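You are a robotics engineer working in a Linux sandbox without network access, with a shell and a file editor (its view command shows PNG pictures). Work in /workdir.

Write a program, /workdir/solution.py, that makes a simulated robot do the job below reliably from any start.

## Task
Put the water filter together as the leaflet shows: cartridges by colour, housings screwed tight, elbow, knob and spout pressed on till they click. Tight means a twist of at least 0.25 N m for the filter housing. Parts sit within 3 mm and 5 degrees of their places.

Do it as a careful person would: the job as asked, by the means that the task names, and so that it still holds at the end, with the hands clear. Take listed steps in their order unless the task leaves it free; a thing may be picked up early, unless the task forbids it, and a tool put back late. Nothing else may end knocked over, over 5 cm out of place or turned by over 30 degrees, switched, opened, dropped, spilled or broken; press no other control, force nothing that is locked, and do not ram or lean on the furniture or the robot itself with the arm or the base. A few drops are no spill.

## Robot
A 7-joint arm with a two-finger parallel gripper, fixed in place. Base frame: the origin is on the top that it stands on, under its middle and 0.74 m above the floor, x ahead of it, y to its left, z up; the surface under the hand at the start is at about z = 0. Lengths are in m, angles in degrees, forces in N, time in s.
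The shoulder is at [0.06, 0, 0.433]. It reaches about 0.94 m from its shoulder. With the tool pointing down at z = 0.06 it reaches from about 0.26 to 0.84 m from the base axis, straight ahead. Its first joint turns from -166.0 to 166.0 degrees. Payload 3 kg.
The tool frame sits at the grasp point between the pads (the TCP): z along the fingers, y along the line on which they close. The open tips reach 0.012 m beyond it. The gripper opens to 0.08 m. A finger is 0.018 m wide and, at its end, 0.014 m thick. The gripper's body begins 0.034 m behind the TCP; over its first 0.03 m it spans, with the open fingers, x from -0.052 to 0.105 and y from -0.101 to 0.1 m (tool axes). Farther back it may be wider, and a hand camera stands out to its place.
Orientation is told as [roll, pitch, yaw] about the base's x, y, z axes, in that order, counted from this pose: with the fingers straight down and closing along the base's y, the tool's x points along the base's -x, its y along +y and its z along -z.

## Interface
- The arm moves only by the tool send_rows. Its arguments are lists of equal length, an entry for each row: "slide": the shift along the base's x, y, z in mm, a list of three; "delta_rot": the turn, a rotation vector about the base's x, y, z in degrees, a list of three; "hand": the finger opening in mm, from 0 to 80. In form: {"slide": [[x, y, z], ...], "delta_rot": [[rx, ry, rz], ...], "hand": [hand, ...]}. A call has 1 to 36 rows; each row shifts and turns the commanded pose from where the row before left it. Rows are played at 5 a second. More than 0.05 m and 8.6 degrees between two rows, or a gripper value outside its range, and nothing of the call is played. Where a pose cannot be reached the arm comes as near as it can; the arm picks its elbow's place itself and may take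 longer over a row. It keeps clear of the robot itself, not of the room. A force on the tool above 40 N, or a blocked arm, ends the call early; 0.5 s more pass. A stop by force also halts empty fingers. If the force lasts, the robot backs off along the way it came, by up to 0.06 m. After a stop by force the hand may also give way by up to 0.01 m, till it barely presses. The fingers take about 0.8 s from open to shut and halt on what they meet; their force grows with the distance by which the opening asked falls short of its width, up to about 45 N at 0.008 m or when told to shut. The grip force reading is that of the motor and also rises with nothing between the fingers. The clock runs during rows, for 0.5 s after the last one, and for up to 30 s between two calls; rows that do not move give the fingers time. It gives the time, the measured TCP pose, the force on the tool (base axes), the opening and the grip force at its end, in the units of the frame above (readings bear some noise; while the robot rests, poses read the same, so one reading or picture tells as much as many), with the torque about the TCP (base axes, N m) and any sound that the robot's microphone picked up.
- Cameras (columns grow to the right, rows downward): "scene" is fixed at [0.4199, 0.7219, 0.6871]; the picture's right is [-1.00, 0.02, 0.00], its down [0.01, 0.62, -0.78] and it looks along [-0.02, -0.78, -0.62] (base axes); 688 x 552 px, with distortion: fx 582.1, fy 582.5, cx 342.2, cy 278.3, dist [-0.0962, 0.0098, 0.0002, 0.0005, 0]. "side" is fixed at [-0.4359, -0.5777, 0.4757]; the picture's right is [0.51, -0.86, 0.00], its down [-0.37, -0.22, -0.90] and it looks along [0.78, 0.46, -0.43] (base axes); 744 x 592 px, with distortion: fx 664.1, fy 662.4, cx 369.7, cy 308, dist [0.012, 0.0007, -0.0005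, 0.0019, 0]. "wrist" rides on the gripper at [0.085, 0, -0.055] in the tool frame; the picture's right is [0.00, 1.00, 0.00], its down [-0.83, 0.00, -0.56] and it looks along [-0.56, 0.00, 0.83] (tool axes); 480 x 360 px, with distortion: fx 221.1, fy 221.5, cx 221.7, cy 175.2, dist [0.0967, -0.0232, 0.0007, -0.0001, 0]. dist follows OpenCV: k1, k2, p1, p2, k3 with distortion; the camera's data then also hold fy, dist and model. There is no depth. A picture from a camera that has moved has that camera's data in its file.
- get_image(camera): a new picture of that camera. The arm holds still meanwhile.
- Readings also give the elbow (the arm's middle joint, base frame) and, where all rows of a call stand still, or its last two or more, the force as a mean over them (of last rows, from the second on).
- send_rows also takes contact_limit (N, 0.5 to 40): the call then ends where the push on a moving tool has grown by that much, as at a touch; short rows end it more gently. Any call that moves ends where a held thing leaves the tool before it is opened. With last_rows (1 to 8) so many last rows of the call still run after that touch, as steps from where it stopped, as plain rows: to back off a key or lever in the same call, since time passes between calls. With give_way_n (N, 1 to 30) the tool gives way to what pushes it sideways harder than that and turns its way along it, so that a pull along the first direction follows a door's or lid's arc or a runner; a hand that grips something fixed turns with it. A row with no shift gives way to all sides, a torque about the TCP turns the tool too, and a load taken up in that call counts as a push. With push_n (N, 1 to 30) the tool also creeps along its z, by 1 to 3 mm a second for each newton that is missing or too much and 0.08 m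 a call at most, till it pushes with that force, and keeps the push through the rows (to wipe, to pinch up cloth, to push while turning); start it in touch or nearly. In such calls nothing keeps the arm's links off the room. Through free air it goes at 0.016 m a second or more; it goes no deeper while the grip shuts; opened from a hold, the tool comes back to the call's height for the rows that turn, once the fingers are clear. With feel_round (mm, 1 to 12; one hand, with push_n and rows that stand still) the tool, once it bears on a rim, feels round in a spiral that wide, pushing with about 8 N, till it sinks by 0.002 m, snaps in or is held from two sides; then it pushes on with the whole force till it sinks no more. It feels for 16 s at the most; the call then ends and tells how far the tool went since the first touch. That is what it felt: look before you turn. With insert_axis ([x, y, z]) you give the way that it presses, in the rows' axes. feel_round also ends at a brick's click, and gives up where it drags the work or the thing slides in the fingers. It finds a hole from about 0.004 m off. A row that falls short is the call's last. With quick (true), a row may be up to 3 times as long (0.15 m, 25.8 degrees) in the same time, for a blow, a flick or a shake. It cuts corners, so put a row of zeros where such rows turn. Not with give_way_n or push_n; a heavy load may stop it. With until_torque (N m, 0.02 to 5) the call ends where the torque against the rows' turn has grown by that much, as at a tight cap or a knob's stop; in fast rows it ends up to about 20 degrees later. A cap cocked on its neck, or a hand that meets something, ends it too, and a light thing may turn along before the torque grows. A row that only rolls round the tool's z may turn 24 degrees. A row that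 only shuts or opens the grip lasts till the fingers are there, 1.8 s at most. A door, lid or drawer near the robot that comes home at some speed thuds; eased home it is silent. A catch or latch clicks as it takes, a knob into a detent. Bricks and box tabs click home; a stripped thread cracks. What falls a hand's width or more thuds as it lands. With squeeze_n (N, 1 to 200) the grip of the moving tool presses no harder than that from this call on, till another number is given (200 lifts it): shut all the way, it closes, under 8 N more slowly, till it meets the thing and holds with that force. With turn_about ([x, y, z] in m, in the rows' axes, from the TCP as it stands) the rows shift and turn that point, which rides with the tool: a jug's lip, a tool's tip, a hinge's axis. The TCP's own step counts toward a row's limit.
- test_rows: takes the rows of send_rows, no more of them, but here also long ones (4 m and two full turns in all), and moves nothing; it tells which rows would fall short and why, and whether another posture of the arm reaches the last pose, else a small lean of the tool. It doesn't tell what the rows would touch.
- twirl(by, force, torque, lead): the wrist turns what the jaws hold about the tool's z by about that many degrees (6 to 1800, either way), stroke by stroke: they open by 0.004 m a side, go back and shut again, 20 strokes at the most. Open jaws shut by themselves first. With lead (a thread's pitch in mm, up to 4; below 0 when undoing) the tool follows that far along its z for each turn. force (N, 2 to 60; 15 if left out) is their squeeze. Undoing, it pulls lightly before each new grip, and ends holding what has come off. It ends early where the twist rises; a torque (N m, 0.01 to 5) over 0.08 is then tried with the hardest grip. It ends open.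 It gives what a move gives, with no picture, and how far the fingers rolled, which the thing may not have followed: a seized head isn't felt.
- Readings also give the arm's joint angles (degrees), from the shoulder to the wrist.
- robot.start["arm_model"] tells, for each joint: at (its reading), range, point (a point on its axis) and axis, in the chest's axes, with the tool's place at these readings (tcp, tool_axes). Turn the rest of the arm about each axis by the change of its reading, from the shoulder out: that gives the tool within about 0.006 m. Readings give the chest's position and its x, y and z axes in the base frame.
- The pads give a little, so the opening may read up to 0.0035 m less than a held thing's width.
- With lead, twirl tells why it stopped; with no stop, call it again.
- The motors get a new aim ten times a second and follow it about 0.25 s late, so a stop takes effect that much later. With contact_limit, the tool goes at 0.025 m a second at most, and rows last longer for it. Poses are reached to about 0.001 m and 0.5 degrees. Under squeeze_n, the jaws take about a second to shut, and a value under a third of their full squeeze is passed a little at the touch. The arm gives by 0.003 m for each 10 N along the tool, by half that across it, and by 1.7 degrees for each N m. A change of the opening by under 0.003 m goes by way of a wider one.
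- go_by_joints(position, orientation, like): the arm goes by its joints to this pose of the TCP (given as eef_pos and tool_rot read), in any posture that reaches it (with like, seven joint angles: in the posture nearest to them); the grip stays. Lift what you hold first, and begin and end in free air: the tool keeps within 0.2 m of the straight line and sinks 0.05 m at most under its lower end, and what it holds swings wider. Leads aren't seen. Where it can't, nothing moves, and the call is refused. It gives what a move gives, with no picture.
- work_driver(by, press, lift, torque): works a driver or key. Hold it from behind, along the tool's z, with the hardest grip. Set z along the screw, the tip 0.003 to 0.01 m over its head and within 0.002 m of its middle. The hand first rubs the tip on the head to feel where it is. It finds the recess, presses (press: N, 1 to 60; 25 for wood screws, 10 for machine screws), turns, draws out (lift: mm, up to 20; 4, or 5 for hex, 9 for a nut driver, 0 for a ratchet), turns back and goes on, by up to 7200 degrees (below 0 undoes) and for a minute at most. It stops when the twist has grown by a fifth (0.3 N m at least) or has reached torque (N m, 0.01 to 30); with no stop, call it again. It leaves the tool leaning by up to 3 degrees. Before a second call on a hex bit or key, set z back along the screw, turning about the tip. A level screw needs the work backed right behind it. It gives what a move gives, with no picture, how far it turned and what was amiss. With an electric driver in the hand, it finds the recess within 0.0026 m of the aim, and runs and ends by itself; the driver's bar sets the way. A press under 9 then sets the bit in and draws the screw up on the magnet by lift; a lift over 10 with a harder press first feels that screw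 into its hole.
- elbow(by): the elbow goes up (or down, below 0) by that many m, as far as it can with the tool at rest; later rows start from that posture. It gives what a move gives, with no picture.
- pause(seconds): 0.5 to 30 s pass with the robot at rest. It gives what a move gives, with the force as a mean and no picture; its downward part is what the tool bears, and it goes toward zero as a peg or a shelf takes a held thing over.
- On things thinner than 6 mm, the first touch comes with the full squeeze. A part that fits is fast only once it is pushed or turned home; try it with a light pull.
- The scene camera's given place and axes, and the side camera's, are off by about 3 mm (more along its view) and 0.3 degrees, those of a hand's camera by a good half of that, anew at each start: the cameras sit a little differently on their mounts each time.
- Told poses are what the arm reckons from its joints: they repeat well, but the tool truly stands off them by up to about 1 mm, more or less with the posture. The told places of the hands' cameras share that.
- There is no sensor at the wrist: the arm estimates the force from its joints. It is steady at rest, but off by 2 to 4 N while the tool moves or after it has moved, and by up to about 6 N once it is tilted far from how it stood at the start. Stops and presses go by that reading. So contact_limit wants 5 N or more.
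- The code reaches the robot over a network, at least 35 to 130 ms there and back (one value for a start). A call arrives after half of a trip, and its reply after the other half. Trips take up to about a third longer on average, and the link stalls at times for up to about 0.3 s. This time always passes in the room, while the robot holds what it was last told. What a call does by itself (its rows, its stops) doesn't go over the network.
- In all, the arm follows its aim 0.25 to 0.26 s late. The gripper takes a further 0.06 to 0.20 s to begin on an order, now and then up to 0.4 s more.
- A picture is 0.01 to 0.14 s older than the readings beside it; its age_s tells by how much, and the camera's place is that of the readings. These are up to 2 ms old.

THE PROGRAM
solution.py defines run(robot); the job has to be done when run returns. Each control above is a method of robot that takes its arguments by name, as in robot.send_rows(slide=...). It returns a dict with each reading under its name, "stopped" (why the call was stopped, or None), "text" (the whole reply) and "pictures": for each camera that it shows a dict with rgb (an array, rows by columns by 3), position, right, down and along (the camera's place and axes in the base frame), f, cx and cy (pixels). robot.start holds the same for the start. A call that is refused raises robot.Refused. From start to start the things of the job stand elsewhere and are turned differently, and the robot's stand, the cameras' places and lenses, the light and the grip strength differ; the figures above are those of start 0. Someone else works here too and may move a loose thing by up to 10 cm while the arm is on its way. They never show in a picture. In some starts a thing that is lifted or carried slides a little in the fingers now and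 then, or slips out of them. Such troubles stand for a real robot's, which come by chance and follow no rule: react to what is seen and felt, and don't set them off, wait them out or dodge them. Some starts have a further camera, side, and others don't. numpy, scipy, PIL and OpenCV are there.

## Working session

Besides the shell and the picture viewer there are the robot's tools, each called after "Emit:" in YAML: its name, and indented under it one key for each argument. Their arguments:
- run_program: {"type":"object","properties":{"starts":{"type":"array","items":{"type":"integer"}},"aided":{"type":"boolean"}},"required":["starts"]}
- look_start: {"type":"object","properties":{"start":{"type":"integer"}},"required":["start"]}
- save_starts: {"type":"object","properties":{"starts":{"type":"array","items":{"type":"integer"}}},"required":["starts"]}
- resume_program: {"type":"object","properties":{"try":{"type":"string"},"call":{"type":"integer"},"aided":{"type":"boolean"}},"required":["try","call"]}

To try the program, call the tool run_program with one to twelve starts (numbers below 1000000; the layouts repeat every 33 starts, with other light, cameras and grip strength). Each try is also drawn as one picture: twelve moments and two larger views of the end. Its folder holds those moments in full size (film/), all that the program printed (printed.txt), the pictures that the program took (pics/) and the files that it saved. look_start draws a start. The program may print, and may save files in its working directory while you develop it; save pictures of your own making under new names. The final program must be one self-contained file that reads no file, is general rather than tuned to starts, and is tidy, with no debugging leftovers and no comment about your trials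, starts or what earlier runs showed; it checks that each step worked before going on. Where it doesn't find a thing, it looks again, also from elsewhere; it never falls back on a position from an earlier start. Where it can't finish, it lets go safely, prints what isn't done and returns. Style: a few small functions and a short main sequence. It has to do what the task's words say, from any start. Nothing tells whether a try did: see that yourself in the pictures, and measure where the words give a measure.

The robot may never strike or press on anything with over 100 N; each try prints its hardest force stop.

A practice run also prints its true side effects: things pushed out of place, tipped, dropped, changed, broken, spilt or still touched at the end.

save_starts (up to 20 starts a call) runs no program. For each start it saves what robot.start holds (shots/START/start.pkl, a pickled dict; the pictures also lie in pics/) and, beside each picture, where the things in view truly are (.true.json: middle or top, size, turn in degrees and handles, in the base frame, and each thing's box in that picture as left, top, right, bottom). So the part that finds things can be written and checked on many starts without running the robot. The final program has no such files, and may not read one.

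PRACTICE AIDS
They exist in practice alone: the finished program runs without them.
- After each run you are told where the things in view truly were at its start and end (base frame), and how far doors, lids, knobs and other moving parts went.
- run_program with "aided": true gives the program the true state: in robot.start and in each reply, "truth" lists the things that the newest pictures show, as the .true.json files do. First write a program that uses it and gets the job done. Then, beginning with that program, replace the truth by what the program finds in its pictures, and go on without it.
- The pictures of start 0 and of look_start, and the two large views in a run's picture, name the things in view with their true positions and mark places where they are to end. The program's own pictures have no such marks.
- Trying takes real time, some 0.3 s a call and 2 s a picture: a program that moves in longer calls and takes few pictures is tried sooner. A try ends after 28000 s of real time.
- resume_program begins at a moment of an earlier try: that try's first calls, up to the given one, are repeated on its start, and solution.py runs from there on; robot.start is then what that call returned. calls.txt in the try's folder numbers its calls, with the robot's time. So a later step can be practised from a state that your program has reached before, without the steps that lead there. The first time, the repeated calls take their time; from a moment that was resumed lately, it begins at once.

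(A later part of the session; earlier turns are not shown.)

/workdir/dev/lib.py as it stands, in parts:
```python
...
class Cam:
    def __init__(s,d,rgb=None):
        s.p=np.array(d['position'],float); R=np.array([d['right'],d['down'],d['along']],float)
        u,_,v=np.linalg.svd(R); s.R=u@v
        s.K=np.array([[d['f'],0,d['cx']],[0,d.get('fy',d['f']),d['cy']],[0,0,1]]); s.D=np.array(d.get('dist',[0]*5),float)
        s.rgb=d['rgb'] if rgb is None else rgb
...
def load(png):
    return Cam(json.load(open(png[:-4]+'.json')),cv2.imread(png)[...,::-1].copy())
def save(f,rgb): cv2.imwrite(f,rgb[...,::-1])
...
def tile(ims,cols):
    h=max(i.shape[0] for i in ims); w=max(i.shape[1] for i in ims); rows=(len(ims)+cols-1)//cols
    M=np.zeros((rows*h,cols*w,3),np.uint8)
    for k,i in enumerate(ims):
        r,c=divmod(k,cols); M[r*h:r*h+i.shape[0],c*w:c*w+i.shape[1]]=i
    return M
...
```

View /workdir/tmp/a.png

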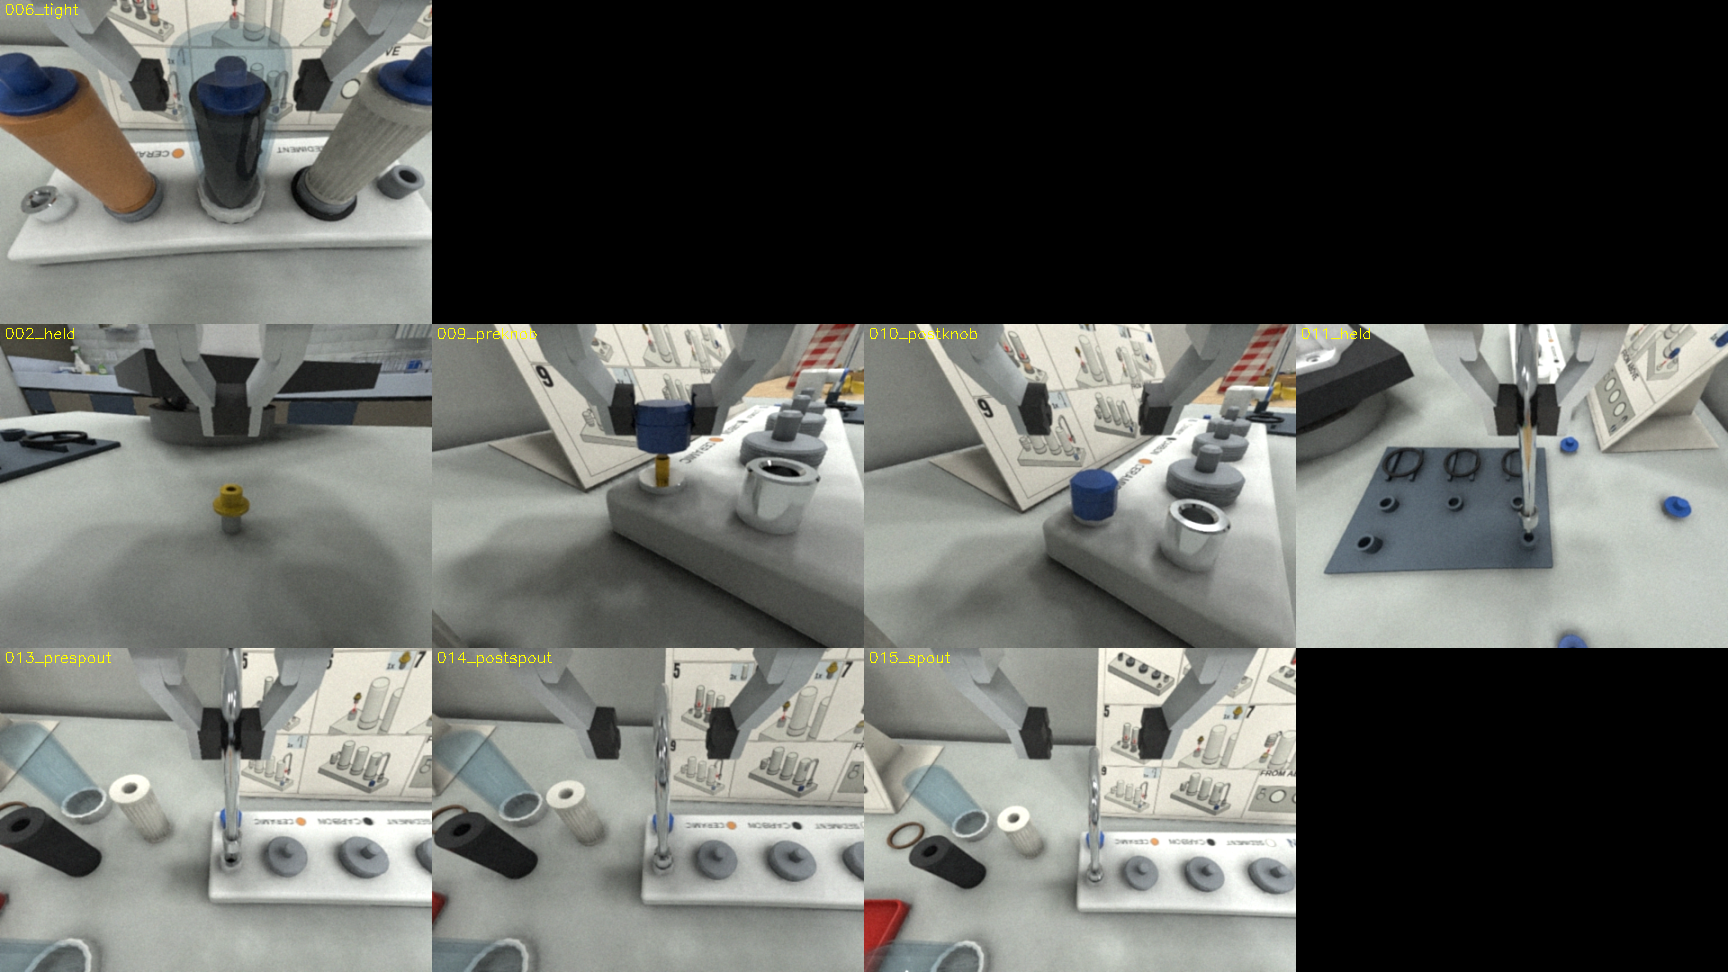

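```bash
mkdir -p /workdir/src; cd /workdir/src; cat > a_geometry.py <<'E'
"""Puts the water filter together in the order of its leaflet.

Lengths are in mm and angles in degrees. A pose is a 4 x 4 matrix; most helpers
take whole stacks of them, so that many candidates are judged at once.
"""
from dataclasses import dataclass, field
from itertools import combinations, product

import cv2
import numpy as np
from scipy import ndimage
from scipy.spatial.transform import Rotation

X, Y, Z = np.eye(3)


class Trouble(Exception):
    """A step did not go as it should."""


# ---------------------------------------------------------------- geometry

def shift(vector):
    pose = np.zeros(np.shape(vector)[:-1] + (4, 4)) + np.eye(4)
    pose[..., :3, 3] = vector
    return pose


def turn(axis, angle):
    angle = np.radians(angle)[..., None, None]
    cross = np.zeros((4, 4))
    cross[:3, :3] = np.cross(np.eye(3), axis)
    return np.eye(4) + np.sin(angle) * cross + (1 - np.cos(angle)) * (cross @ cross)


def twist(step):
    """The pose for a shift and a rotation vector, six numbers in all."""
    step = np.asarray(step, float)
    pose = shift(step[..., :3])
    pose[..., :3, :3] = Rotation.from_rotvec(step[..., 3:], degrees=True).as_matrix()
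    return pose


def inverse(pose):
    back = shift(-np.einsum("...ji,...j->...i", pose[..., :3, :3], pose[..., :3, 3]))
    back[..., :3, :3] = np.swapaxes(pose[..., :3, :3], -1, -2)
    return back


def apply(pose, points):
    return np.asarray(points, float) @ np.swapaxes(pose[..., :3, :3], -1, -2) + pose[..., None, :3, 3]


def place_of(pose, point=(0, 0, 0)):
    return pose[..., :3, :3] @ np.asarray(point, float) + pose[..., :3, 3]


def length(vector):
    return np.sqrt(np.einsum("...i,...i->...", vector, vector))


def unit(vector):
    return vector / (length(vector)[..., None] + 1e-9)


def lean(pose):
    return np.degrees(np.arccos(np.clip(pose[..., 2, 2], -1, 1)))


def heading(vector):
    return np.degrees(np.arctan2(vector[..., 1], vector[..., 0]))


def rotation_between(first, second):
    return Rotation.from_matrix(second[:3, :3] @ first[:3, :3].T).as_rotvec(degrees=True)


def grid(*axes):
    return np.stack(np.meshgrid(*axes, indexing="ij"), -1).reshape(-1, len(axes)).astype(float)


def span(reach, step):
    return np.arange(-reach, reach + step / 2, step)


def circle(radius, angles):
    return radius * turn(Z, angles)[..., :3, 0]


class Shape:
    """A solid of cylinders (radius, end, end) and boxes (corner, corner).

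    Tubes are cylinders whose rims don't show, glass hides nothing, and lines
    only show.
    """

    def __init__(self, cylinders=(), tubes=(), glass=(), lines=(), boxes=()):
        solids = [*cylinders, *tubes, *glass]
        self.radius = np.array([r for r, _, _ in solids], float)
        self.start = np.array([a for _, a, _ in solids], float).reshape(-1, 3)
        along = np.array([b for _, _, b in solids], float).reshape(-1, 3) - self.start
        self.axis, self.size = unit(along), length(along)
        self.opaque = (np.arange(len(solids)) < len(solids) - len(glass)) & (self.size > 1)
        self.boxes = np.array(boxes, float).reshape(-1, 2, 3)
        corners = np.vstack([self.start, self.start + along, *self.boxes])
        self.middle = (corners.min(0) + corners.max(0)) / 2
        self.bound = length(corners - self.middle).max() + self.radius.max(initial=0)
        edges = [e for solid in [*solids, *lines] for e in self._sides(*solid)]
        edges += [e for cylinder in cylinders for e in self._rims(*cylinder)]
        self.edges = [np.array(column, float) for column in zip(*edges)]

    @staticmethod
    def _sides(radius, start, end):
        along = np.subtract(end, start)
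        count = min(round(length(along) / 3.5), 14)
        return [(start + along * (k + .5) / count, unit(along), side)
                for k in range(count) for side in {radius, -radius}]

    @staticmethod
    def _rims(radius, start, end):
        axis = unit(np.subtract(end, start))
        frame = Rotation.align_vectors([axis], [Z])[0].as_matrix()
        spokes = circle(1, np.linspace(0, 360, 12 + int(radius), endpoint=False)) @ frame.T
        ends = (start, end) if length(np.subtract(end, start)) > 1 else (end,)
        return [(centre + radius * spoke, np.cross(axis, spoke), 0) for centre in ends for spoke in spokes]

    def distance(self, points):
        """How far the points are outside the solid; below 0 inside."""
        axial = points @ self.axis.T - (self.start * self.axis).sum(1)
        square = length(points)[..., None] ** 2 - 2 * points @ self.start.T + length(self.start) ** 2
        rounds = np.stack([np.sqrt(np.abs(square - axial ** 2)) - self.radius,
                           np.abs(axial - self.size / 2) - self.size / 2], -1)
        blocks = np.maximum(self.boxes[:, 0] - points[..., None, :], points[..., None, :] - self.boxes[:, 1])
        return np.minimum(*[(length(np.maximum(over, 0)) + np.minimum(over.max(-1), 0)).min(-1, initial=1e3)
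                            for over in (rounds, blocks)])

    def hides(self, points, eye):
        """Whether an opaque cylinder stands between each point and the eye."""
        hidden = np.zeros(points.shape[:-1], bool)
        sight = eye - points
        for k in np.flatnonzero(self.opaque):
            offset, axis = points - self.start[k], self.axis[k]
            axial, climb = offset @ axis, sight @ axis + 1e-9
            ends = (.4 - axial) / climb, (self.size[k] - .4 - axial) / climb
            first, last = np.maximum(np.minimum(*ends), 0), np.minimum(np.maximum(*ends), 1)
            offset, drift = offset - axial[..., None] * axis, sight - climb[..., None] * axis
            nearest = np.clip(-(offset * drift).sum(-1) / (length(drift) ** 2 + 1e-9), first, last)
            hidden |= (first < last) & (length(offset + nearest[..., None] * drift) < self.radius[k] - .4)
        return hidden

    def outline(self, eye):
        """The points of the edges as seen from the eye, and which of them show."""
        centres, tangents, radii = self.edges
        points = centres + radii[:, None] * unit(np.cross(tangents, eye - centres))
        return points, ~self.hides(points, eye)


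def post(radius, low, high, x=0, y=0):
    return radius, (x, y, low), (x, y, high)


def bent(radius, points):
    return [(radius, a, b) for a, b in zip(points, points[1:])]
E
cat > c_vision.py <<'E'


# ------------------------------------------------------------------ seeing

FINGER_CORNERS = np.array([(x, y, z) for x in (-11, 11) for y, z in ((-1, 13.5), (16, 13.5), (31, -15), (31, -50), (3, -50))])


class View:
    """A picture of the wrist camera with its geometry."""

    def __init__(self, picture, tool, opening, mount):
        self.told = shift(np.array(picture["position"]) * 1000)
        axes = np.transpose([picture[name] for name in ("right", "down", "along")])
        self.told[:3, :3] = Rotation.from_matrix(axes).as_matrix()
        self.mount, self.tool = mount, tool
        self.focal = np.array([picture["f"], picture.get("fy", picture["f"])])
        self.centre = np.array([picture["cx"], picture["cy"]])
        self.lens = np.array(picture.get("dist", np.zeros(5)))
        self.rgb = cv2.GaussianBlur(picture["rgb"].astype(np.float32), (0, 0), .7)
        self.tone = np.log(self.rgb + 6)
        self.open = np.zeros(self.rgb.shape[:2], np.float32)
        self.open[4:-18, 4:-4] = 1
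        for side in (1, -1):
            corners = self.project(apply(tool, (FINGER_CORNERS + Y * opening / 2) * (1, side, 1)))
            cv2.fillConvexPoly(self.open, cv2.convexHull(corners.astype(np.int32)), 0)
        self.grain = grain_of(self.tone) * self.open[..., None]

    @property
    def pose(self):
        return self.told @ self.mount

    def project(self, points):
        local = apply(inverse(self.pose), points)
        flat = np.clip(local[..., :2] / np.maximum(local[..., 2:], 1), -1.5, 1.5)
        k1, k2, p1, p2, k3 = self.lens
        r2 = np.minimum(length(flat)[..., None] ** 2, 2.5)
        return self.centre + self.focal * (flat * (1 + r2 * (k1 + r2 * (k2 + r2 * k3))) + r2 * (p2, p1)
                                           + 2 * flat * (flat @ (p2, p1))[..., None])

    def rays(self, pixels):
        matrix = np.array([[self.focal[0], 0, self.centre[0]], [0, self.focal[1], self.centre[1]], Z])
        flat = cv2.undistortPoints(pixels.reshape(-1, 1, 2), matrix, self.lens).reshape(-1, 2)
        return unit(np.c_[flat, np.ones(len(flat))] @ self.pose[:3, :3].T)

    def outline(self, shape, poses, others=()):
        """For a shape in some poses: its edge points, their pixels and normals, and which show."""
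        eye = place_of(self.pose)
        local, shows = shape.outline(apply(inverse(poses), [eye]))
        points = apply(poses, local)
        for other in others:
            back = inverse(other.pose)
            shows &= ~other.shape.hides(apply(back, points), place_of(back, eye))
        pixels = self.project(points)
        along = unit(self.project(apply(poses, local + .1 * shape.edges[1])) - pixels)
        return local, pixels, along[..., ::-1] * (1, -1), shows & (sample(self.open, pixels) > .99)


def sample(image, pixels):
    rows = pixels.astype(np.float32).reshape(len(pixels), -1, 2)
    return cv2.remap(image, rows, None, cv2.INTER_LINEAR).reshape(pixels.shape[:-1] + image.shape[2:])


def grain_of(tone):
    """The direction of the edge at each pixel as a doubled angle, of length near 1 where it is clear."""
    gx, gy = (cv2.Sobel(tone, -1, *order, scale=1 / 8) for order in ((1, 0), (0, 1)))
    xx, yy, xy = (gx * gx).sum(2), (gy * gy).sum(2), (gx * gy).sum(2)
    return np.dstack([xx - yy, 2 * xy]) / (xx + yy + .07 ** 2)[..., None]


def doubled(normals):
    return np.stack([normals[..., 0] ** 2 - normals[..., 1] ** 2, 2 * normals[..., 0] * normals[..., 1]], -1)


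def match(shape, poses, views, others=()):
    """How well the shape's edges agree with the pictures in each pose: 0 for chance, 1 for a full match."""
    if len(poses) > 500:
        return np.concatenate([match(shape, some, views, others) for some in np.array_split(poses, len(poses) // 500 + 1)])
    agreement, count = np.zeros(len(poses)), 12
    for view in views:
        _, pixels, normals, shows = view.outline(shape, poses, others)
        agreement += ((sample(view.grain, pixels) * doubled(normals)).sum(-1) * shows).sum(-1)
        count += shows.sum(-1)
    return agreement / count


def nearest_edges(view, pixels, normals, reach):
    """How far along its normal the picture's edge lies from each pixel, and how clear that edge is."""
    steps = span(reach + .75, .25)
    profile = sample(view.rgb, pixels[:, None] + steps[:, None] * normals[:, None])
    slope = length(profile[:, 4:] - profile[:, :-4])
    steps, rows = steps[2:-2], np.arange(len(pixels))
    peaks = (slope[:, 1:-1] > slope[:, :-2]) & (slope[:, 1:-1] >= slope[:, 2:])
    k = (slope[:, 1:-1] * peaks / (1 + (steps[1:-1] / reach) ** 2)).argmax(1) + 1
    before, top, after = slope[rows, k - 1], slope[rows, k], slope[rows, k + 1]
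    offsets = steps[k] + np.clip((after - before) / (2 * top - before - after + 1e-6), -1, 1) / 8
    agreement = (sample(view.grain, pixels + offsets[:, None] * normals) * doubled(normals)).sum(-1)
    return offsets, np.maximum(agreement, 0) * peaks.any(1)


def refine(shape, pose, views, spread, axes=None, others=(), mount_spread=None):
    """Fits a pose to the pictures' edges, and with mount_spread the camera's mount as well.

    The spread tells how far the pose may be off along and about the axes, which
    are the base frame's at the shape's middle if none are given.
    """
    axes = shift(place_of(pose, shape.middle)) if axes is None else axes
    spread = np.r_[spread, np.zeros(6) if mount_spread is None else mount_spread]
    mount, fit = views[0].mount.copy(), np.zeros(12)
    for reach in (4, 3, 2.5, 2, 1.5, 1.5):
        trials = (fit + np.vstack([np.zeros(12), np.eye(12) * .01])) * spread
        poses = axes @ twist(trials[:, :6]) @ inverse(axes) @ pose
        rows = [np.zeros((0, 14))]
        for view in views:
            local, pixels, normals, shows = view.outline(shape, poses[0], others)
            if shows.any():
                seen = view.pose @ inverse(view.told @ mount @ twist(trials[:, 6:])) @ poses
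                slopes = ((view.project(apply(seen[1:], local)) - pixels) * normals).sum(-1).T / .01
                rows.append(np.c_[(slopes[shows], *nearest_edges(view, pixels[shows], normals[shows], reach))])
        slopes, offsets, clarity = np.split(np.vstack(rows), [12, 13], 1)
        step = np.zeros(12)
        for scale in (reach / 2, reach / 3, reach / 4):
            weighted = slopes.T * (clarity / (1 + ((offsets - slopes @ step[:, None]) / scale) ** 2)).T
            step = np.linalg.solve(weighted @ slopes + np.eye(12), weighted @ offsets[:, 0] - fit)
        fit += step
        views[0].mount[:] = mount @ twist((fit * spread)[6:])
    return axes @ twist((fit * spread)[:6]) @ inverse(axes) @ pose
E
cat > /workdir/dev/vd.py <<'E'
import sys,glob,pickle,json,re,os
def source(): return ''.join(open(f).read() for f in sorted(glob.glob('/workdir/src/?_*.py')))
open('/workdir/dev/sol.py','w').write(source())
from sol import *
import sol
from lib import tile,save,truth
np.set_printoptions(precision=2,suppress=True,linewidth=170)
def old(run,pat,mount=None,opening=80):
    mount=np.eye(4) if mount is None else mount; V=[]
    for f in sorted(glob.glob(f'/workdir/runs/{run}/v_*.pkl')):
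        if re.search(pat,f.split('/')[-1]):
            d=pickle.load(open(f,'rb')); T=shift(d['p']*1000); T[:3,:3]=d['Rt']
            v=View(d,T,opening,mount); v.raw=d['rgb']; v.truth=d.get('truth'); V.append(v)
    return V
def draw(v,items,P,half,size=300,gain=1.3,others=()):
    P=np.array(P,float); e=place_of(v.pose); a=unit(P-e); D=length(P-e)
    u=unit(-v.pose[:3,0]+a*(a@v.pose[:3,0])); w=np.cross(a,u); g=(np.arange(size)+.5)/size*2*half-half
    px=v.project(P+g[None,:,None]*u+g[:,None,None]*w).astype(np.float32)
    im=cv2.convertScaleAbs(cv2.remap(getattr(v,'raw',v.rgb),px,None,cv2.INTER_CUBIC),alpha=gain); im[sample(v.open,px)<.5,1]//=2
    for k,(shape,pose) in enumerate(items):
        l,_,_,sh=v.outline(shape,pose,others); q=apply(pose,l[sh])-e; q=q*(D/(q@a))[:,None]
        for x,y in zip(q@u,q@w):
            x,y=int((x+half)/half/2*size),int((y+half)/half/2*size)
            if 0<=x<size-1 and 0<=y<size-1: im[y:y+2,x:x+2]=[(255,0,0),(0,255,0)][k%2]
    return im
def show(ims,cols): save('/workdir/tmp/a.png',tile(ims,cols))
def P6(T): return np.r_[T[:3,3],Rotation.from_matrix(T[:3,:3]).as_rotvec(degrees=True)]
def dims(make,p0,cases,reaches=(3,2,2,1.5,1.5,1.5),sig=2):
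    """cases: (pose, views, spread); fits the shape's numbers"""
    names=list(p0); x0=np.array([p0[k] for k in names],float); x=x0.copy(); poses=[c[0] for c in cases]
    for reach in reaches:
        S=make(**dict(zip(names,x))); SS=[]
        for i in range(len(x)):
            for h in(.01,-.01):
                s=make(**dict(zip(names,x+h*np.eye(len(x))[i])))
                if len(s.edges[0])==len(S.edges[0]): SS.append((s,h)); break
        J=[];r=[];w=[]; n=len(x)+6*len(cases)
        for c,(p,V,spread) in enumerate(cases):
            ax=shift(place_of(poses[c],S.middle))
            for v in V:
                l,px,nr,sh=v.outline(S,poses[c])
                if not sh.any(): continue
                o,cl=nearest_edges(v,px[sh],nr[sh],reach); j=np.zeros((len(px),n))
                for i,(s,h) in enumerate(SS): j[:,i]=((v.project(apply(poses[c],s.outline(apply(inverse(poses[c]),[place_of(v.pose)]))[0]))-px)*nr).sum(1)/h*sig
                for i in range(6): j[:,len(x)+6*c+i]=((v.project(apply(ax@twist(np.eye(6)[i]*.01*spread[i])@inverse(ax)@poses[c],l))-px)*nr).sum(1)/.01
                J.append(j[sh]);r.append(o);w.append(cl)
        J=np.vstack(J);r=np.concatenate(r);w=np.concatenate(w); st=np.zeros(n)
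        for sc in(reach/2,reach/3,reach/4):
            W=J.T*(w/(1+((r-J@st)/sc)**2)); st=np.linalg.solve(W@J+np.eye(n),W@r-np.r_[(x-x0)/sig,np.zeros(n-len(x))])
        x+=st[:len(x)]*sig
        for c,(p,V,spread) in enumerate(cases):
            ax=shift(place_of(poses[c],S.middle)); poses[c]=ax@twist(st[len(x)+6*c:][:6]*spread)@inverse(ax)@poses[c]
    print({k:round(float(a),1) for k,a in zip(names,x)},'res',np.median(np.abs(r[w>.3])).round(2),len(r))
    return dict(zip(names,x)),poses
E
cat > /workdir/dev/g1.py <<'E'
from vd import *
def base(zb=48,rb=23,zn=64,rn=6.5,zi=54,ri=12,rih=6.5,ix=-150,iy=12,sx=150,sy=20,zs=54,rs=12,rsh=6.3,vx=150,vy=-34,zd=36,rv=13,zv=49,rvs=3.7,ox=55.5,oy=-38,rd=6.3,zt=32,pitch=86):
    return Shape([c for x in(-pitch,0,pitch) for c in(post(rb,zt,zb,x,14),post(rn,zb,zn,x,14),post(rd,zt,zt+.1,x+ox-86,oy))]+[post(ri,zt,zi,ix,iy),post(rih,zi,zi+.1,ix,iy),post(rs,zt,zs,sx,sy),post(rsh,zs,zs+.1,sx,sy),post(rv,zt,zd,vx,vy),post(rvs,zd,zv,vx,vy)])
import inspect
defaults=lambda f:{k:p.default for k,p in inspect.signature(f).parameters.items()}
if __name__=='__main__':
  V=old('013_start100','base'); V2=old('004_start1','base')
  T=shift([399.1,-191.2,0])@turn(Z,46.24); p=defaults(base); TT=[T,T]
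  for it in range(4):
    for k,W in enumerate((V,V2)):
        TT[k]=refine(base(**p),TT[k],W,[3,3,2 if k==0 else 0,0,0,1],mount_spread=[2,2,2,.2,.2,.2]); print(P6(TT[k]),P6(W[0].mount),match(base(**p),TT[k][None],W))
    p,TT=dims(base,p,[(TT[0],V,[1,1,0,0,0,1]),(TT[1],V2,[1,1,0,0,0,1])])
  T=TT[0]; S=base(**p); pickle.dump((V[0].mount,V2[0].mount),open('mounts.pkl','wb'))
  V+=old('013_start100','pre|post',V[0].mount,12)
  show([draw(V[k],[(S,T)],place_of(T,(x,y,45)),h) for k,x,y,h in((0,-150,12,30),(1,-150,12,30),(10,-150,12,30),(1,-86,0,50),(0,-86,0,50),(5,150,0,50),(4,150,0,50),(5,86,0,50),(8,0,0,200),(9,0,0,200))],5)
E
cd /workdir/dev; time python3 g1.py
```

```text
[ 399.92 -190.63   -0.86    0.      0.     46.41] [ 2.03  3.03 -2.71 -0.03  0.06 -0.02] [0.59]
[ 399.24 -191.13    0.      0.      0.     46.24] [-0.52  2.26 -2.07  0.21  0.05  0.08] [0.57]
{'zb': 47.3, 'rb': 22.7, 'zn': 62.8, 'rn': 6.2, 'zi': 53.9, 'ri': 12.0, 'rih': 6.6, 'ix': -150.1, 'iy': 12.1, 'sx': 149.8, 'sy': 20.1, 'zs': 53.1, 'rs': 11.9, 'rsh': 6.7, 'vx': 150.0, 'vy': -34.0, 'zd': 35.9, 'rv': 12.9, 'zv': 47.8, 'rvs': 3.7, 'ox': 55.5, 'oy': -37.9, 'rd': 6.2, 'zt': 33.1, 'pitch': 86.0} res 0.46 10116
[ 400.04 -190.67   -1.03    0.      0.     46.38] [ 1.93  3.17 -2.87 -0.05  0.09 -0.01] [0.61]
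[ 399.31 -191.25    0.      0.      0.     46.24] [-0.57  1.31 -1.69 -0.11  0.02  0.05] [0.6]
{'zb': 47.2, 'rb': 22.7, 'zn': 62.7, 'rn': 6.3, 'zi': 53.6, 'ri': 12.0, 'rih': 6.5, 'ix': -150.1, 'iy': 12.1, 'sx': 149.8, 'sy': 20.0, 'zs': 53.2, 'rs': 11.9, 'rsh': 6.5, 'vx': 150.0, 'vy': -34.0, 'zd': 36.0, 'rv': 13.0, 'zv': 47.5, 'rvs': 3.7, 'ox': 55.4, 'oy': -38.0, 'rd': 6.2, 'zt': 33.2, 'pitch': 86.0} res 0.42 10121
[ 400.05 -190.65   -1.01    0.      0.     46.4 ] [ 1.85  3.11 -2.88 -0.07  0.12  0.01] [0.61]
[ 399.28 -191.24    0.      0.      0.     46.26] [-0.54  1.14 -1.61 -0.16  0.01  0.06] [0.6]
{'zb': 47.2, 'rb': 22.7, 'zn': 62.6, 'rn': 6.3, 'zi': 53.5, 'ri': 12.0, 'rih': 6.5, 'ix': -150.1, 'iy': 12.1, 'sx': 149.8, 'sy': 20.0, 'zs': 53.2, 'rs': 12.0, 'rsh': 6.5, 'vx': 150.0, 'vy': -34.1, 'zd': 36.1, 'rv': 12.9, 'zv': 47.4, 'rvs': 3.8, 'ox': 55.4, 'oy': -38.0, 'rd': 6.2, 'zt': 33.1, 'pitch': 86.0} res 0.42 10123
[ 400.04 -190.64   -0.98    0.      0.     46.41] [ 1.83  3.03 -2.87 -0.09  0.13  0.01] [0.61]
[ 399.28 -191.24    0.      0.      0.     46.27] [-0.55  1.07 -1.55 -0.17  0.02  0.06] [0.6]
{'zb': 47.1, 'rb': 22.7, 'zn': 62.6, 'rn': 6.3, 'zi': 53.4, 'ri': 12.0, 'rih': 6.5, 'ix': -150.1, 'iy': 12.1, 'sx': 149.8, 'sy': 20.0, 'zs': 53.1, 'rs': 12.0, 'rsh': 6.5, 'vx': 150.0, 'vy': -34.1, 'zd': 36.0, 'rv': 12.9, 'zv': 47.4, 'rvs': 3.8, 'ox': 55.4, 'oy': -38.0, 'rd': 6.2, 'zt': 33.1, 'pitch': 86.0} res 0.42 10122
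real	0m30.233s
user	0m32.223s
sys	0m0.417s
```

View /workdir/tmp/a.png

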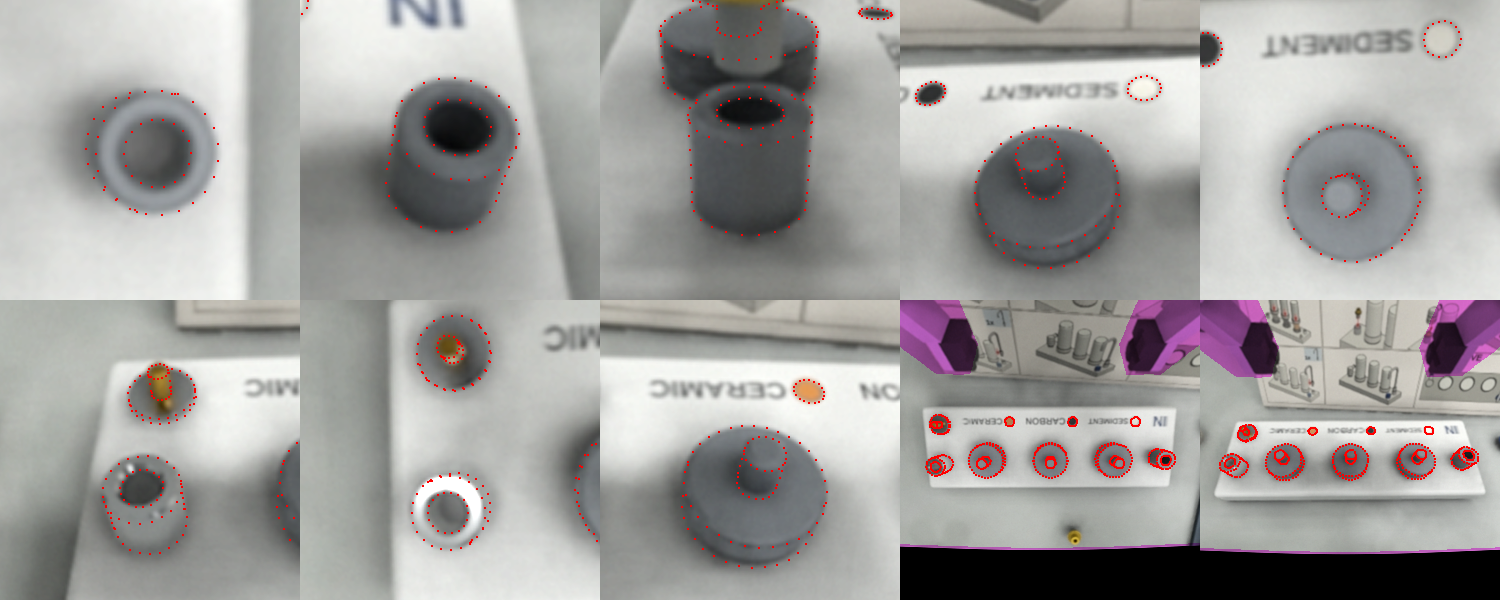

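```bash
cd /workdir && ls . src dev runs | head -150 && cat src/a_geometry.py && cat src/c_vision.py
```

```text
.:
dev
pics
runs
shots
solution.py
src
start0
tmp

dev:
__pycache__
aid.py
aid2.py
g1.py
kin.py
kin2.py
lib.py
m1.pkl
m1.py
m2.py
m3.py
m4.py
meas.py
mot.py
mounts.pkl
sheet.py
show.py
sol.py
vd.py

runs:
003_start0
004_start1
005_start1
006_start1
007_start1
008_start1
009_start1
010_start1
011_start1
011_start100
011_start34
011_start67
012_start1
012_start34
012_start67
012_start9
013_start1
013_start100
013_start133
013_start34
013_start67
014_start0
014_start10
014_start14
014_start16
014_start2
014_start20
014_start26
014_start29
014_start32
014_start9

src:
a_geometry.py
c_vision.py
"""Puts the water filter together in the order of its leaflet.

Lengths are in mm and angles in degrees. A pose is a 4 x 4 matrix; most helpers
take whole stacks of them, so that many candidates are judged at once.
"""
from dataclasses import dataclass, field
from itertools import combinations, product

import cv2
import numpy as np
from scipy import ndimage
from scipy.spatial.transform import Rotation

X, Y, Z = np.eye(3)


class Trouble(Exception):
    """A step did not go as it should."""


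# ---------------------------------------------------------------- geometry

def shift(vector):
    pose = np.zeros(np.shape(vector)[:-1] + (4, 4)) + np.eye(4)
    pose[..., :3, 3] = vector
    return pose


def turn(axis, angle):
    angle = np.radians(angle)[..., None, None]
    cross = np.zeros((4, 4))
    cross[:3, :3] = np.cross(np.eye(3), axis)
    return np.eye(4) + np.sin(angle) * cross + (1 - np.cos(angle)) * (cross @ cross)


def twist(step):
    """The pose for a shift and a rotation vector, six numbers in all."""
    step = np.asarray(step, float)
    pose = shift(step[..., :3])
    pose[..., :3, :3] = Rotation.from_rotvec(step[..., 3:], degrees=True).as_matrix()
    return pose


def inverse(pose):
    back = shift(-np.einsum("...ji,...j->...i", pose[..., :3, :3], pose[..., :3, 3]))
    back[..., :3, :3] = np.swapaxes(pose[..., :3, :3], -1, -2)
    return back


def apply(pose, points):
    return np.asarray(points, float) @ np.swapaxes(pose[..., :3, :3], -1, -2) + pose[..., None, :3, 3]


def place_of(pose, point=(0, 0, 0)):
    return pose[..., :3, :3] @ np.asarray(point, float) + pose[..., :3, 3]


def length(vector):
    return np.sqrt(np.einsum("...i,...i->...", vector, vector))


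def unit(vector):
    return vector / (length(vector)[..., None] + 1e-9)


def lean(pose):
    return np.degrees(np.arccos(np.clip(pose[..., 2, 2], -1, 1)))


def heading(vector):
    return np.degrees(np.arctan2(vector[..., 1], vector[..., 0]))


def rotation_between(first, second):
    return Rotation.from_matrix(second[:3, :3] @ first[:3, :3].T).as_rotvec(degrees=True)


def grid(*axes):
    return np.stack(np.meshgrid(*axes, indexing="ij"), -1).reshape(-1, len(axes)).astype(float)


def span(reach, step):
    return np.arange(-reach, reach + step / 2, step)


def circle(radius, angles):
    return radius * turn(Z, angles)[..., :3, 0]


class Shape:
    """A solid of cylinders (radius, end, end) and boxes (corner, corner).

    Tubes are cylinders whose rims don't show, glass hides nothing, and lines
    only show.
    """

    def __init__(self, cylinders=(), tubes=(), glass=(), lines=(), boxes=()):
        solids = [*cylinders, *tubes, *glass]
        self.radius = np.array([r for r, _, _ in solids], float)
        self.start = np.array([a for _, a, _ in solids], float).reshape(-1, 3)
        along = np.array([b for _, _, b in solids], float).reshape(-1, 3) - self.start
        self.axis, self.size = unit(along), length(along)
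        self.opaque = (np.arange(len(solids)) < len(solids) - len(glass)) & (self.size > 1)
        self.boxes = np.array(boxes, float).reshape(-1, 2, 3)
        corners = np.vstack([self.start, self.start + along, *self.boxes])
        self.middle = (corners.min(0) + corners.max(0)) / 2
        self.bound = length(corners - self.middle).max() + self.radius.max(initial=0)
        edges = [e for solid in [*solids, *lines] for e in self._sides(*solid)]
        edges += [e for cylinder in cylinders for e in self._rims(*cylinder)]
        self.edges = [np.array(column, float) for column in zip(*edges)]

    @staticmethod
    def _sides(radius, start, end):
        along = np.subtract(end, start)
        count = min(round(length(along) / 3.5), 14)
        return [(start + along * (k + .5) / count, unit(along), side)
                for k in range(count) for side in {radius, -radius}]

    @staticmethod
    def _rims(radius, start, end):
        axis = unit(np.subtract(end, start))
        frame = Rotation.align_vectors([axis], [Z])[0].as_matrix()
        spokes = circle(1, np.linspace(0, 360, 12 + int(radius), endpoint=False)) @ frame.T
        ends = (start, end) if length(np.subtract(end, start)) > 1 else (end,)
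        return [(centre + radius * spoke, np.cross(axis, spoke), 0) for centre in ends for spoke in spokes]

    def distance(self, points):
        """How far the points are outside the solid; below 0 inside."""
        axial = points @ self.axis.T - (self.start * self.axis).sum(1)
        square = length(points)[..., None] ** 2 - 2 * points @ self.start.T + length(self.start) ** 2
        rounds = np.stack([np.sqrt(np.abs(square - axial ** 2)) - self.radius,
                           np.abs(axial - self.size / 2) - self.size / 2], -1)
        blocks = np.maximum(self.boxes[:, 0] - points[..., None, :], points[..., None, :] - self.boxes[:, 1])
        return np.minimum(*[(length(np.maximum(over, 0)) + np.minimum(over.max(-1), 0)).min(-1, initial=1e3)
                            for over in (rounds, blocks)])

    def hides(self, points, eye):
        """Whether an opaque cylinder stands between each point and the eye."""
        hidden = np.zeros(points.shape[:-1], bool)
        sight = eye - points
        for k in np.flatnonzero(self.opaque):
            offset, axis = points - self.start[k], self.axis[k]
            axial, climb = offset @ axis, sight @ axis + 1e-9
            ends = (.4 - axial) / climb, (self.size[k] - .4 - axial) / climb
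            first, last = np.maximum(np.minimum(*ends), 0), np.minimum(np.maximum(*ends), 1)
            offset, drift = offset - axial[..., None] * axis, sight - climb[..., None] * axis
            nearest = np.clip(-(offset * drift).sum(-1) / (length(drift) ** 2 + 1e-9), first, last)
            hidden |= (first < last) & (length(offset + nearest[..., None] * drift) < self.radius[k] - .4)
        return hidden

    def outline(self, eye):
        """The points of the edges as seen from the eye, and which of them show."""
        centres, tangents, radii = self.edges
        points = centres + radii[:, None] * unit(np.cross(tangents, eye - centres))
        return points, ~self.hides(points, eye)


def post(radius, low, high, x=0, y=0):
    return radius, (x, y, low), (x, y, high)


def bent(radius, points):
    return [(radius, a, b) for a, b in zip(points, points[1:])]


# ------------------------------------------------------------------ seeing

FINGER_CORNERS = np.array([(x, y, z) for x in (-11, 11) for y, z in ((-1, 13.5), (16, 13.5), (31, -15), (31, -50), (3, -50))])


class View:
    """A picture of the wrist camera with its geometry."""

    def __init__(self, picture, tool, opening, mount):
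        self.told = shift(np.array(picture["position"]) * 1000)
        axes = np.transpose([picture[name] for name in ("right", "down", "along")])
        self.told[:3, :3] = Rotation.from_matrix(axes).as_matrix()
        self.mount, self.tool = mount, tool
        self.focal = np.array([picture["f"], picture.get("fy", picture["f"])])
        self.centre = np.array([picture["cx"], picture["cy"]])
        self.lens = np.array(picture.get("dist", np.zeros(5)))
        self.rgb = cv2.GaussianBlur(picture["rgb"].astype(np.float32), (0, 0), .7)
        self.tone = np.log(self.rgb + 6)
        self.open = np.zeros(self.rgb.shape[:2], np.float32)
        self.open[4:-18, 4:-4] = 1
        for side in (1, -1):
            corners = self.project(apply(tool, (FINGER_CORNERS + Y * opening / 2) * (1, side, 1)))
            cv2.fillConvexPoly(self.open, cv2.convexHull(corners.astype(np.int32)), 0)
        self.grain = grain_of(self.tone) * self.open[..., None]

    @property
    def pose(self):
        return self.told @ self.mount

    def project(self, points):
        local = apply(inverse(self.pose), points)
        flat = np.clip(local[..., :2] / np.maximum(local[..., 2:], 1), -1.5, 1.5)
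        k1, k2, p1, p2, k3 = self.lens
        r2 = np.minimum(length(flat)[..., None] ** 2, 2.5)
        return self.centre + self.focal * (flat * (1 + r2 * (k1 + r2 * (k2 + r2 * k3))) + r2 * (p2, p1)
                                           + 2 * flat * (flat @ (p2, p1))[..., None])

    def rays(self, pixels):
        matrix = np.array([[self.focal[0], 0, self.centre[0]], [0, self.focal[1], self.centre[1]], Z])
        flat = cv2.undistortPoints(pixels.reshape(-1, 1, 2), matrix, self.lens).reshape(-1, 2)
        return unit(np.c_[flat, np.ones(len(flat))] @ self.pose[:3, :3].T)

    def outline(self, shape, poses, others=()):
        """For a shape in some poses: its edge points, their pixels and normals, and which show."""
        eye = place_of(self.pose)
        local, shows = shape.outline(apply(inverse(poses), [eye]))
        points = apply(poses, local)
        for other in others:
            back = inverse(other.pose)
            shows &= ~other.shape.hides(apply(back, points), place_of(back, eye))
        pixels = self.project(points)
        along = unit(self.project(apply(poses, local + .1 * shape.edges[1])) - pixels)
        return local, pixels, along[..., ::-1] * (1, -1), shows & (sample(self.open, pixels) > .99)


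def sample(image, pixels):
    rows = pixels.astype(np.float32).reshape(len(pixels), -1, 2)
    return cv2.remap(image, rows, None, cv2.INTER_LINEAR).reshape(pixels.shape[:-1] + image.shape[2:])


def grain_of(tone):
    """The direction of the edge at each pixel as a doubled angle, of length near 1 where it is clear."""
    gx, gy = (cv2.Sobel(tone, -1, *order, scale=1 / 8) for order in ((1, 0), (0, 1)))
    xx, yy, xy = (gx * gx).sum(2), (gy * gy).sum(2), (gx * gy).sum(2)
    return np.dstack([xx - yy, 2 * xy]) / (xx + yy + .07 ** 2)[..., None]


def doubled(normals):
    return np.stack([normals[..., 0] ** 2 - normals[..., 1] ** 2, 2 * normals[..., 0] * normals[..., 1]], -1)


def match(shape, poses, views, others=()):
    """How well the shape's edges agree with the pictures in each pose: 0 for chance, 1 for a full match."""
    if len(poses) > 500:
        return np.concatenate([match(shape, some, views, others) for some in np.array_split(poses, len(poses) // 500 + 1)])
    agreement, count = np.zeros(len(poses)), 12
    for view in views:
        _, pixels, normals, shows = view.outline(shape, poses, others)
        agreement += ((sample(view.grain, pixels) * doubled(normals)).sum(-1) * shows).sum(-1)
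        count += shows.sum(-1)
    return agreement / count


def nearest_edges(view, pixels, normals, reach):
    """How far along its normal the picture's edge lies from each pixel, and how clear that edge is."""
    steps = span(reach + .75, .25)
    profile = sample(view.rgb, pixels[:, None] + steps[:, None] * normals[:, None])
    slope = length(profile[:, 4:] - profile[:, :-4])
    steps, rows = steps[2:-2], np.arange(len(pixels))
    peaks = (slope[:, 1:-1] > slope[:, :-2]) & (slope[:, 1:-1] >= slope[:, 2:])
    k = (slope[:, 1:-1] * peaks / (1 + (steps[1:-1] / reach) ** 2)).argmax(1) + 1
    before, top, after = slope[rows, k - 1], slope[rows, k], slope[rows, k + 1]
    offsets = steps[k] + np.clip((after - before) / (2 * top - before - after + 1e-6), -1, 1) / 8
    agreement = (sample(view.grain, pixels + offsets[:, None] * normals) * doubled(normals)).sum(-1)
    return offsets, np.maximum(agreement, 0) * peaks.any(1)


def refine(shape, pose, views, spread, axes=None, others=(), mount_spread=None):
    """Fits a pose to the pictures' edges, and with mount_spread the camera's mount as well.

    The spread tells how far the pose may be off along and about the axes, which
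    are the base frame's at the shape's middle if none are given.
    """
    axes = shift(place_of(pose, shape.middle)) if axes is None else axes
    spread = np.r_[spread, np.zeros(6) if mount_spread is None else mount_spread]
    mount, fit = views[0].mount.copy(), np.zeros(12)
    for reach in (4, 3, 2.5, 2, 1.5, 1.5):
        trials = (fit + np.vstack([np.zeros(12), np.eye(12) * .01])) * spread
        poses = axes @ twist(trials[:, :6]) @ inverse(axes) @ pose
        rows = [np.zeros((0, 14))]
        for view in views:
            local, pixels, normals, shows = view.outline(shape, poses[0], others)
            if shows.any():
                seen = view.pose @ inverse(view.told @ mount @ twist(trials[:, 6:])) @ poses
                slopes = ((view.project(apply(seen[1:], local)) - pixels) * normals).sum(-1).T / .01
                rows.append(np.c_[(slopes[shows], *nearest_edges(view, pixels[shows], normals[shows], reach))])
        slopes, offsets, clarity = np.split(np.vstack(rows), [12, 13], 1)
        step = np.zeros(12)
        for scale in (reach / 2, reach / 3, reach / 4):
            weighted = slopes.T * (clarity / (1 + ((offsets - slopes @ step[:, None]) / scale) ** 2)).T
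            step = np.linalg.solve(weighted @ slopes + np.eye(12), weighted @ offsets[:, 0] - fit)
        fit += step
        views[0].mount[:] = mount @ twist((fit * spread)[6:])
    return axes @ twist((fit * spread)[:6]) @ inverse(axes) @ pose
```

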